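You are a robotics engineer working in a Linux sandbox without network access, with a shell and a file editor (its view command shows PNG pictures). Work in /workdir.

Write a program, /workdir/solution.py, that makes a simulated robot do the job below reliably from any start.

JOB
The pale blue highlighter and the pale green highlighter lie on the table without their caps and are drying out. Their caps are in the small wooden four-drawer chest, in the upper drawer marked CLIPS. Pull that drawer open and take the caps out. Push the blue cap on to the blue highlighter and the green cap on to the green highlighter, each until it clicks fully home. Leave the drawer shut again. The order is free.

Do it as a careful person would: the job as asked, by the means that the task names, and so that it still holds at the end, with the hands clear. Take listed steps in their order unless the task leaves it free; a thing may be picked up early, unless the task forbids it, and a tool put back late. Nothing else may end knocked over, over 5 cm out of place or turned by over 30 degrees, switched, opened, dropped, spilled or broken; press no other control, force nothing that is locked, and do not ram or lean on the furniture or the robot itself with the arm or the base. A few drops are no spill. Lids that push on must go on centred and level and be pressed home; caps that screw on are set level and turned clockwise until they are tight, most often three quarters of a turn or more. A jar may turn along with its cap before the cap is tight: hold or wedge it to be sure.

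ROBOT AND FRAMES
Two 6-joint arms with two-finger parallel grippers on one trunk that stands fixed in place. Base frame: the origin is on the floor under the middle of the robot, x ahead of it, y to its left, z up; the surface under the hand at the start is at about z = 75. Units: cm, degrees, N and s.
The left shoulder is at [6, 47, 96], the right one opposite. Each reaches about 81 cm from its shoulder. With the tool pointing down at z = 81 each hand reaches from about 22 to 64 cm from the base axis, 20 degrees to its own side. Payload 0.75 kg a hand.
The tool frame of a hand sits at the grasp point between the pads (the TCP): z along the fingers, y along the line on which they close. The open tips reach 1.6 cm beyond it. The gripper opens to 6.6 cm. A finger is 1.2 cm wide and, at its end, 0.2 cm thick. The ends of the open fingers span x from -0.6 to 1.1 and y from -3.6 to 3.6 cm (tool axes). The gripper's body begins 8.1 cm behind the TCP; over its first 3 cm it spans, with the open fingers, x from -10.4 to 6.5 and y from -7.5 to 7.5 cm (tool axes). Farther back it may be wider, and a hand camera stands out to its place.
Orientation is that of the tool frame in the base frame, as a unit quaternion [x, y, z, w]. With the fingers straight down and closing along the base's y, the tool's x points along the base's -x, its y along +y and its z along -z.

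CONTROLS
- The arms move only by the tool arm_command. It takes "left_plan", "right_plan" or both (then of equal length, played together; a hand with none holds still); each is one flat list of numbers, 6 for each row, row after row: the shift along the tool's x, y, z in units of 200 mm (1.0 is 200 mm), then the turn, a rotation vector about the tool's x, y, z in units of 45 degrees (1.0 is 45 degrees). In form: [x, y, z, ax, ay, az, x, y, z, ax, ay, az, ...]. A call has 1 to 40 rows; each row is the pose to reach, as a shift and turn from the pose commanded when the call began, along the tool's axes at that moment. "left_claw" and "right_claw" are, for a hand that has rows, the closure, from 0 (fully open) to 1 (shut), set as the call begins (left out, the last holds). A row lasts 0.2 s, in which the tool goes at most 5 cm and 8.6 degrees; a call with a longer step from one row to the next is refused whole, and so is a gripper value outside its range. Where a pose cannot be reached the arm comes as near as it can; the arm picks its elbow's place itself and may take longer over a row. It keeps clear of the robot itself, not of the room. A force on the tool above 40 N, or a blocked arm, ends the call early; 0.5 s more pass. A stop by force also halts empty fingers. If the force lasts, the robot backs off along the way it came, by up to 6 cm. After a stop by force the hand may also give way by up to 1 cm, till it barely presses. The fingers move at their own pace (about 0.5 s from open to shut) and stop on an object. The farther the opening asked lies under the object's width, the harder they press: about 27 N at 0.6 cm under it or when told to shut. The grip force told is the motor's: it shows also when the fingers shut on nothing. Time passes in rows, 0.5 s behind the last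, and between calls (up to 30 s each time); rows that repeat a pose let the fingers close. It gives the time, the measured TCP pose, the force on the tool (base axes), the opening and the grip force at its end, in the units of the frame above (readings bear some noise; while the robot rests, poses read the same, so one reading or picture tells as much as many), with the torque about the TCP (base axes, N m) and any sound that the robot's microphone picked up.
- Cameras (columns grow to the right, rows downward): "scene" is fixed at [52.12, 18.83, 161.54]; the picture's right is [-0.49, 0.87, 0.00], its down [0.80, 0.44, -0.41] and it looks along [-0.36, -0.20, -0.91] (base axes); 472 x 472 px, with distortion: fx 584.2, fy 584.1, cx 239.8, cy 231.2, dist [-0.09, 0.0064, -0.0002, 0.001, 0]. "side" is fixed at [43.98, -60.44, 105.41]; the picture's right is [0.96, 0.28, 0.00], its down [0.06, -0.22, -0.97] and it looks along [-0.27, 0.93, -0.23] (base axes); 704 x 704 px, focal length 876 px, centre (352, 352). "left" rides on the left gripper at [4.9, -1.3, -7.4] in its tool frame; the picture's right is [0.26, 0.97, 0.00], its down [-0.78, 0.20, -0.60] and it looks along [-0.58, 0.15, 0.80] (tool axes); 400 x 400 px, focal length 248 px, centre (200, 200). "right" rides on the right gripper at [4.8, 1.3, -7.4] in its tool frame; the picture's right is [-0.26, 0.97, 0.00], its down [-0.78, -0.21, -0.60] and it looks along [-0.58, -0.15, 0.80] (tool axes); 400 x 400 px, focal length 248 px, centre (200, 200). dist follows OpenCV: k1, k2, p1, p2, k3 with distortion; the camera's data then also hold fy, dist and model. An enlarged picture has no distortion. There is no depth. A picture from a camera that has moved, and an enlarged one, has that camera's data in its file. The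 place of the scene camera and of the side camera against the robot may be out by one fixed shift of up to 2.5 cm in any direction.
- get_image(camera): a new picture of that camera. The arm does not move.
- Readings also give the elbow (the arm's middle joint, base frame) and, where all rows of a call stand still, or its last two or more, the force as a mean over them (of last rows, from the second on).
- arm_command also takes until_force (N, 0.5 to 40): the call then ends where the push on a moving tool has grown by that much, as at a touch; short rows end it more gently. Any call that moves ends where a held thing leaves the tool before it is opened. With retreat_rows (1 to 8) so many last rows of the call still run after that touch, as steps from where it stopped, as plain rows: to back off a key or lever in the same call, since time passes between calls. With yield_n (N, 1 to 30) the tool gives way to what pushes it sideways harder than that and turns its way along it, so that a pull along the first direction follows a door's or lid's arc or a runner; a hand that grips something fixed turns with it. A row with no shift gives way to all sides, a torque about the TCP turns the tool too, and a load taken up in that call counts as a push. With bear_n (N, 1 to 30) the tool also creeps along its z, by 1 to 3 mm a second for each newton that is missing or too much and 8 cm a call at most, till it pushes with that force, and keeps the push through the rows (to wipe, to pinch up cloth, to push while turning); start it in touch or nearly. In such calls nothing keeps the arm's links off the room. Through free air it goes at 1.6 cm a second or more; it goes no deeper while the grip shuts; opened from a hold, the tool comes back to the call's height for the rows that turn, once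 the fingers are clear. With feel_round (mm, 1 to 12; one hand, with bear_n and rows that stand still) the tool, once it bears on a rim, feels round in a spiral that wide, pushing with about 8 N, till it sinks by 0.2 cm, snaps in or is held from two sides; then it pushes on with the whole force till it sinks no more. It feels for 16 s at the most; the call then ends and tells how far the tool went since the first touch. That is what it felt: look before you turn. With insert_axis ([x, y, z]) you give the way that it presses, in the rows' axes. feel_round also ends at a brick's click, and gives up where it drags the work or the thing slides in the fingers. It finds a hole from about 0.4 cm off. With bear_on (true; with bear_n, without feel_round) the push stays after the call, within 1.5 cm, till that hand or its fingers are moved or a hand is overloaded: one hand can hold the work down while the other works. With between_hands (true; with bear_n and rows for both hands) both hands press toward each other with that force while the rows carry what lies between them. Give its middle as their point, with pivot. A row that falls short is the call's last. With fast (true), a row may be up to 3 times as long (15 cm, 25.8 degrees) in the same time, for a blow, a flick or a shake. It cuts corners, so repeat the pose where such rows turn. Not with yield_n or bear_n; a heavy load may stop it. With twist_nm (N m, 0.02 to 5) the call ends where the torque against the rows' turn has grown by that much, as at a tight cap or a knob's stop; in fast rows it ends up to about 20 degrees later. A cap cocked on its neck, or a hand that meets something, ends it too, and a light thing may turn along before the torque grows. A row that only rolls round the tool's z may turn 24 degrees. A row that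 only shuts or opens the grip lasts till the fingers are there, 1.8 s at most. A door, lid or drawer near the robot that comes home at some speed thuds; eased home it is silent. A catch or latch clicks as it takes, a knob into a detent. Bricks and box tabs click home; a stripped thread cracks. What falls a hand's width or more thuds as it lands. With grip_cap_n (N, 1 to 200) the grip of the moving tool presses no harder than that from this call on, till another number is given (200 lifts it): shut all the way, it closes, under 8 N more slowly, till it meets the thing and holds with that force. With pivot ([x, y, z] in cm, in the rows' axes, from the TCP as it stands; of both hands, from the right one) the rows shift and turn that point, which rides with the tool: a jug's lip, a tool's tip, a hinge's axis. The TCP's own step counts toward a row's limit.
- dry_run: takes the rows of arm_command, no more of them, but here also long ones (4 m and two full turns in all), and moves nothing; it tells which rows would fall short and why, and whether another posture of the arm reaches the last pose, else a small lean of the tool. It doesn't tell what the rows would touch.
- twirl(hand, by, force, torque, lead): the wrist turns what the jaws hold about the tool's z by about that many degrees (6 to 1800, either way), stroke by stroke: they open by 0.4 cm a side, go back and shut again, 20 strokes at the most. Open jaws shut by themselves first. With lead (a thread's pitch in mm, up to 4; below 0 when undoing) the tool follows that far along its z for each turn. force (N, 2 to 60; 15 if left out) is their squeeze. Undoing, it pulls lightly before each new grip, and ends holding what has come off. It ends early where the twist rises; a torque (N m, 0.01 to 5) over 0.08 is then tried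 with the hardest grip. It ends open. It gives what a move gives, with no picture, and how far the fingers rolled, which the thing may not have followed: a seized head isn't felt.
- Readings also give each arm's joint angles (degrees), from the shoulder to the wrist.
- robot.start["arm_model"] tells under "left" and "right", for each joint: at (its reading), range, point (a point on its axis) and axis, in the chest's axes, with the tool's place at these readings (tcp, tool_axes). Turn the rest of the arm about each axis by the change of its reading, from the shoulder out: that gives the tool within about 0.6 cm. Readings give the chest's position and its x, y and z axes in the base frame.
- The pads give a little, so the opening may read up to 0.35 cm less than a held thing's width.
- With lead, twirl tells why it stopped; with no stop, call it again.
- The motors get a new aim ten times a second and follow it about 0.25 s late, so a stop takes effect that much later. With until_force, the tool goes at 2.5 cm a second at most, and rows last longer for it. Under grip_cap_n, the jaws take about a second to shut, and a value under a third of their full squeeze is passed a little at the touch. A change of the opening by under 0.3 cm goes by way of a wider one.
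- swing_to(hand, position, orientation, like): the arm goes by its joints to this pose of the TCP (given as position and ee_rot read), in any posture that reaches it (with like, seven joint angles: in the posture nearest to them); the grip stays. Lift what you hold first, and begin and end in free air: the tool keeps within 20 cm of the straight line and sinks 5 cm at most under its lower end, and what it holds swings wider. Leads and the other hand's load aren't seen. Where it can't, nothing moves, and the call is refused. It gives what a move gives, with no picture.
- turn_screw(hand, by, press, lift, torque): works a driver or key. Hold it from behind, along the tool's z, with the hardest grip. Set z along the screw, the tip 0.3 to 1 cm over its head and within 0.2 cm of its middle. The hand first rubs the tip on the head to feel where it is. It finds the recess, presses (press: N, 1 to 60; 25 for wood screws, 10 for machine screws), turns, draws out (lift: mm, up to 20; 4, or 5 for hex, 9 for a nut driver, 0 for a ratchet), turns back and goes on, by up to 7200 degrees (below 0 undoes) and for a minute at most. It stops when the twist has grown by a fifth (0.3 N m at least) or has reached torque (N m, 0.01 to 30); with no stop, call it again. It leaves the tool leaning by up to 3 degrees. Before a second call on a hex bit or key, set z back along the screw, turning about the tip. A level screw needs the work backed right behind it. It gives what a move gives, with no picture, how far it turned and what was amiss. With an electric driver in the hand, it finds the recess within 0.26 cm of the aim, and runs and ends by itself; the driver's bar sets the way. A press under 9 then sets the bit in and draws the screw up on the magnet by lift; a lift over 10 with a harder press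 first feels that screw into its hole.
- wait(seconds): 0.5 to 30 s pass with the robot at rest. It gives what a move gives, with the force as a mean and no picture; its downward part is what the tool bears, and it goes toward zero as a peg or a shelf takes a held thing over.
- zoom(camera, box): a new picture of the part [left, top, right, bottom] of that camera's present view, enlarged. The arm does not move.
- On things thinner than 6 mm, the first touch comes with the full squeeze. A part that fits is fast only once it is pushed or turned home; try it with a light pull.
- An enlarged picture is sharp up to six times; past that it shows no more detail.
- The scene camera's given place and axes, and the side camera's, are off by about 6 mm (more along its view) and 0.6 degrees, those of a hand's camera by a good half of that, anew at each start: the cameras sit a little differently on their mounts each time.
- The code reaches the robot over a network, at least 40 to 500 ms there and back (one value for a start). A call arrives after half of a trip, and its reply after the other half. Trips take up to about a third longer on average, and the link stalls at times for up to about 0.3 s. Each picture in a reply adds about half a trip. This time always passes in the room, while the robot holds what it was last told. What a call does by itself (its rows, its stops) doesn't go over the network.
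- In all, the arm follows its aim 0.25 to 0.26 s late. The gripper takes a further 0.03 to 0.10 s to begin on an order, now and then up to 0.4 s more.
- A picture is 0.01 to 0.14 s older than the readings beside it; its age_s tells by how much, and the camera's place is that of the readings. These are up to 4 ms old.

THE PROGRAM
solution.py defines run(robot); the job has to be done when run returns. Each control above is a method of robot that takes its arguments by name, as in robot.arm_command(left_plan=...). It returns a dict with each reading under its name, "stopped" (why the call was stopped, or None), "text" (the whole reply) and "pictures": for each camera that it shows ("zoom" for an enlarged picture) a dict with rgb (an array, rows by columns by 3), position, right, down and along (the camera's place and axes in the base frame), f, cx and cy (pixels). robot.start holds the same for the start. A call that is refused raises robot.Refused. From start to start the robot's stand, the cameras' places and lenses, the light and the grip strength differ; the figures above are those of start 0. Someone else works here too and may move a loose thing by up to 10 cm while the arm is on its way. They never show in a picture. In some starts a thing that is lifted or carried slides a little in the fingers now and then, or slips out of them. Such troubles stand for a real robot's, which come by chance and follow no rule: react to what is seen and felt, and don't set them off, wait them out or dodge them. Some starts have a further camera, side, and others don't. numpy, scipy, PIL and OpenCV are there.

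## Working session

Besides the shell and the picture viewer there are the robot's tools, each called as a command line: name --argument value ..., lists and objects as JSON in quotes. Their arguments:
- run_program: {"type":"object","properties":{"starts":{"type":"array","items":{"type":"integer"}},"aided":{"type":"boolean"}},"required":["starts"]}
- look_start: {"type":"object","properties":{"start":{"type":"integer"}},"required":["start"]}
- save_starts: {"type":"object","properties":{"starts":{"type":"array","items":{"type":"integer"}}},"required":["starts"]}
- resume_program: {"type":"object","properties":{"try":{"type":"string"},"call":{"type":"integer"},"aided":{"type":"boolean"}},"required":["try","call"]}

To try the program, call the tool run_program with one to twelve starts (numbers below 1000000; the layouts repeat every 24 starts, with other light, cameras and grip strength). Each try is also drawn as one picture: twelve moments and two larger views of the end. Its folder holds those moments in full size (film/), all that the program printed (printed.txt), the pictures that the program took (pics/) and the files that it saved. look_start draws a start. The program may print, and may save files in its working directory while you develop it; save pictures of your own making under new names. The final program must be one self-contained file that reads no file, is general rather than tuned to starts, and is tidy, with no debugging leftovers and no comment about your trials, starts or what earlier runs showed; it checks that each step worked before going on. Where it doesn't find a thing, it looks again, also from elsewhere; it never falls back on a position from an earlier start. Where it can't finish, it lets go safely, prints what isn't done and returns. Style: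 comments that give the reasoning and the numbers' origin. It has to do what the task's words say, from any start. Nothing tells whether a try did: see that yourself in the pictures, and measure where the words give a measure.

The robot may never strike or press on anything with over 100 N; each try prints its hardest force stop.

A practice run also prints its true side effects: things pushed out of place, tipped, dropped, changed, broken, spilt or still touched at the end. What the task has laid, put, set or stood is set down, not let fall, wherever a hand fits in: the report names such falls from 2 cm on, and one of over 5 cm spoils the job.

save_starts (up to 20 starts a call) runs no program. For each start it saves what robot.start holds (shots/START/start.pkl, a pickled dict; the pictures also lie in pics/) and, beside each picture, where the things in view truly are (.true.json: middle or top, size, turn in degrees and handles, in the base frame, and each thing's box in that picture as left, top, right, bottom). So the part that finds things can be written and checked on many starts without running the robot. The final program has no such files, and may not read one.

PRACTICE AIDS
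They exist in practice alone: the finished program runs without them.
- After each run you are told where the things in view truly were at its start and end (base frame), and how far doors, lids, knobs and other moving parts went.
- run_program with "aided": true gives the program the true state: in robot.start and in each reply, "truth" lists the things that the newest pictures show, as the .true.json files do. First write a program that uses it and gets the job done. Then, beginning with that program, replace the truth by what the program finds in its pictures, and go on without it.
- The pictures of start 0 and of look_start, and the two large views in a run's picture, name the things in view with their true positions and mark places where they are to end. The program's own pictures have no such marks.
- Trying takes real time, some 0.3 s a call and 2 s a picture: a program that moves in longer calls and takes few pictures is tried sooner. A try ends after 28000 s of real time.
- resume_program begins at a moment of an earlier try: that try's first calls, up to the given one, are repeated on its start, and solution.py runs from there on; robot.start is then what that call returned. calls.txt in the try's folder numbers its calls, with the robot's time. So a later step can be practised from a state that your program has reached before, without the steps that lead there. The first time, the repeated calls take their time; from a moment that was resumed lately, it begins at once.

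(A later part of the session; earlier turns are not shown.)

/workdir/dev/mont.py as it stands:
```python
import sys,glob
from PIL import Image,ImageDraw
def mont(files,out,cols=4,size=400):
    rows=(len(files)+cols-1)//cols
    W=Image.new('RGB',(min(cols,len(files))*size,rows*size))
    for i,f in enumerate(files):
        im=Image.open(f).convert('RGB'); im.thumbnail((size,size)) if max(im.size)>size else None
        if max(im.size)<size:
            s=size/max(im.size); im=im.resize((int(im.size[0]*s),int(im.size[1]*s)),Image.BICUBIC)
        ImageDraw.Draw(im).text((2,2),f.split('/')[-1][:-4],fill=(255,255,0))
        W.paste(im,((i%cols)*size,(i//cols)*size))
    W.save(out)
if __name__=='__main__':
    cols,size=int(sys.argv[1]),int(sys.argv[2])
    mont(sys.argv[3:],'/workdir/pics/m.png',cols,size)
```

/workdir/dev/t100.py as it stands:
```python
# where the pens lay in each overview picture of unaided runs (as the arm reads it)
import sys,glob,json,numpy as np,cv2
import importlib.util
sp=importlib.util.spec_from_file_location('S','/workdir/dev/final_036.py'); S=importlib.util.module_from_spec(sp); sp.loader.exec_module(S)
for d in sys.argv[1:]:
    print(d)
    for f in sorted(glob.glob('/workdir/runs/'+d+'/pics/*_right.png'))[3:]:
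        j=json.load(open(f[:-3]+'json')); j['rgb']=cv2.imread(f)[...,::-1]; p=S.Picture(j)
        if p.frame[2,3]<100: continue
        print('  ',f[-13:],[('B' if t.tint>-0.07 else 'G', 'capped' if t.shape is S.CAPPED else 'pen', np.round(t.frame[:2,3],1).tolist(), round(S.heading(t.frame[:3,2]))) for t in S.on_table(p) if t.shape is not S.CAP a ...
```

```bash
cd /workdir; python3 dev/t100.py 051_start1028 051_start1033 051_start1035 051_start1026; for s in 1026 1028 1033 1035; do echo $s; ls runs/051_start$s/pics/*.png | sed 's#.*/##; s/.png//; s/_zoom/z/; s/_right/R/; s/_left/L/; s/_scene/S/; s/_side/D/' | tr '\n' ' '; echo; done
```

```text
051_start1028
   055_right.png [('B', 'pen', [34.0, -1.7], 89)]
   183_right.png [('B', 'capped', [33.5, -3.3], 87), ('G', 'pen', [43.1, -2.3], 92)]
   186_right.png [('B', 'capped', [33.8, -3.0], 86)]
   201_right.png [('B', 'capped', [33.8, -2.9], 86), ('G', 'pen', [40.7, -7.5], 89)]
   309_right.png [('G', 'capped', [43.4, -3.4], 88)]
051_start1033
   054_right.png [('B', 'pen', [27.5, -6.6], 92), ('G', 'pen', [37.6, -6.1], 92)]
   176_right.png [('B', 'capped', [27.5, -7.8], 92), ('G', 'pen', [36.9, -5.9], 93)]
   180_right.png [('B', 'capped', [27.9, -7.9], 92), ('G', 'pen', [37.4, -6.1], 93)]
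   194_right.png [('B', 'capped', [27.9, -7.8], 92), ('G', 'pen', [31.5, 0.4], 81)]
   309_right.png [('G', 'capped', [37.3, -7.4], 92)]
051_start1035
   057_right.png [('G', 'pen', [43.3, -10.8], 89), ('B', 'pen', [33.1, -10.5], 89)]
   212_right.png [('G', 'pen', [43.5, -11.0], 89), ('B', 'capped', [33.3, -17.5], -92)]
   215_right.png [('B', 'capped', [33.3, -11.6], 88), ('G', 'pen', [43.1, -10.6], 89)]
   229_right.png [('B', 'capped', [33.3, -11.7], 88), ('G', 'pen', [36.7, -16.7], 89)]
   338_right.png [('G', 'capped', [43.3, -12.3], 89), ('B', 'capped', [33.3, -11.5], 88)]
051_start1026
   056_right.png [('B', 'pen', [34.4, -10.6], 92), ('G', 'pen', [44.1, -10.3], 92)]
   276_right.png [('G', 'pen', [43.9, -10.1], 92)]
   279_right.png [('B', 'capped', [34.3, -12.0], 92), ('G', 'pen', [44.1, -10.2], 92)]
   282_right.png [('B', 'capped', [34.4, -17.5], -89), ('G', 'pen', [44.1, -10.2], 92)]
   397_right.png [('G', 'capped', [44.6, -11.9], 92), ('B', 'capped', [34.3, -12.4], 91)]
1026
000L 000R 000S 000D 004R 008R 013L 017L 020L 024L 025L 026z 027z 031L 034L 038L 042L 052L 056R 060R 061z 065z 068z 072z 075z 079z 084z 088L 089z 090z 094z 098z 101z 105z 108z 113z 120z 121z 122z 126z 127z 131z 132z 135z 136z 142z 143z 146z 147z 151z 152z 157z 158z 162z 163z 166z 167z 170z 171z 177z 178z 181z 182z 188z 189z 192z 193z 196z 197z 203z 204z 207z 208z 216z 217z 218z 222z 223z 226z 227z 230z 231z 237z 238z 241z 242z 245z 246z 252z 253z 264z 276R 279R 282R 286R 287z 290z 293z 296z 300z 304z 307L 308z 310z 313z 316z 319z 322z 325z 329z 333z 338z 339z 341z 344z 345z 348z 349z 352z 353z 359z 360z 363z 364z 367z 368z 375z 376z 384z 397R 400L 403L 406L 409L 419L 
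1028
000L 000R 000S 000D 005R 008R 013L 017L 020L 024L 025L 026z 027z 031L 034L 038L 041L 051L 055R 059R 060z 064z 067z 071z 075z 079L 080z 081z 085z 088z 092z 095z 099z 102z 107z 114z 115z 120z 121z 122z 126z 127z 130z 131z 135z 136z 141z 142z 146z 147z 150z 151z 159z 160z 171z 183R 186R 190R 191z 194z 201R 204R 205z 208z 212z 215z 218z 222z 226L 227z 228z 231z 234z 237z 241z 245z 251z 252z 253z 256z 257z 261z 262z 265z 266z 271z 272z 275z 276z 279z 280z 288z 289z 298z 309R 313L 316L 319L 322L 331L 
1033
000L 000R 000S 000D 004R 008R 013L 016L 020L 023L 024L 025z 026z 030L 033L 037L 040L 050L 054R 058R 059z 063z 066z 070z 074z 078L 079z 080z 084z 088z 091z 095z 098z 101z 106z 113z 114z 115z 119z 120z 123z 124z 128z 129z 134z 135z 139z 140z 143z 144z 152z 153z 164z 176R 180R 183R 184z 188z 194R 199R 200z 203z 206z 209z 213z 216z 220z 224L 225z 226z 229z 232z 235z 239z 243z 249z 250z 251z 255z 256z 259z 260z 263z 264z 269z 270z 273z 274z 278z 279z 286z 287z 297z 309R 312L 315L 318L 321L 331L 
1035
000L 000R 000S 000D 004R 008R 013L 017L 020L 024L 025L 026z 027z 031L 035L 038L 042L 053L 057R 061R 062z 066z 069z 073z 078z 082L 083z 084z 088z 091z 095z 099z 103z 110z 111z 112z 116z 117z 121z 122z 128z 129z 132z 133z 137z 138z 141z 142z 150z 151z 152z 157z 158z 161z 162z 165z 166z 172z 173z 176z 177z 181z 182z 189z 190z 200z 212R 215R 219R 220z 223z 229R 233R 234z 237z 240z 243z 246z 251z 254L 255z 256z 260z 263z 266z 269z 273z 279z 280z 281z 285z 286z 289z 290z 293z 294z 299z 301z 304z 305z 308z 309z 316z 317z 326z 338R 341L 344L 348L 351L 359L 
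```

```bash
cd /workdir; r=runs/051_start; python3 dev/mont.py 6 230 ${r}1028/pics/{190_right,191_zoom,194_zoom}.png ${r}1033/pics/{183_right,184_zoom,188_zoom}.png ${r}1035/pics/{219_right,220_zoom,223_zoom,137_zoom,141_zoom,142_zoom}.png ${r}1026/pics/{142_zoom,143_zoom,157_zoom,158_zoom,207_zoom,208_zoom}.png
```

```text
(no output)
```

View /workdir/pics/m.png

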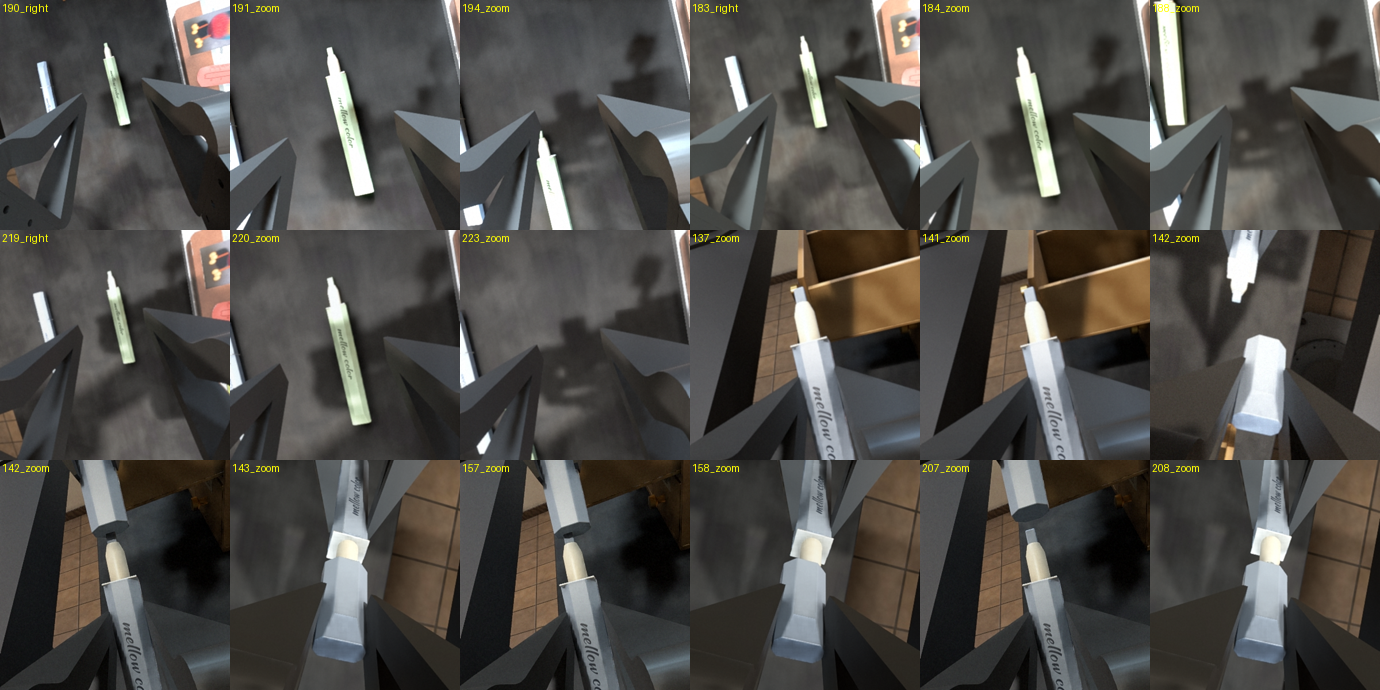

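```bash
cd /workdir; cmp solution.py runs/051_start1035/solution.py && echo identical; head -22 solution.py; grep -n "^import\|^from\|open(\|pickle\|np.load\|imread\|imwrite" solution.py
```

```text
identical
"""Caps two highlighters with the caps from the drawer marked CLIPS, lays them back and shuts the drawer.

The left hand finds the chest, reads its labels, pulls the drawer open and takes a cap; the right hand takes the pen
of that colour. The hands meet low over the table, lead the nib into the cap and press till it snaps.

The arms read their poses up to 2 cm and 6 degrees off, and their forces 10 N or more, while the nib has 2 mm of play.
So every place comes from the hands' own cameras, from ever nearer, by laying known shapes on the edges in their
pictures. A step that does not work out raises Trouble, and the job goes on from how things are found to be then.
"""

import copy
from contextlib import suppress
from functools import partial
from itertools import islice, product

import cv2
import numpy as np
from scipy.ndimage import gaussian_filter1d, map_coordinates
from scipy.spatial import ConvexHull
from scipy.spatial.transform import Rotation

X, Y, Z = np.eye(3)
11:import copy
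12:from contextlib import suppress
13:from functools import partial
14:from itertools import islice, product
16:import cv2
17:import numpy as np
18:from scipy.ndimage import gaussian_filter1d, map_coordinates
19:from scipy.spatial import ConvexHull
20:from scipy.spatial.transform import Rotation
```

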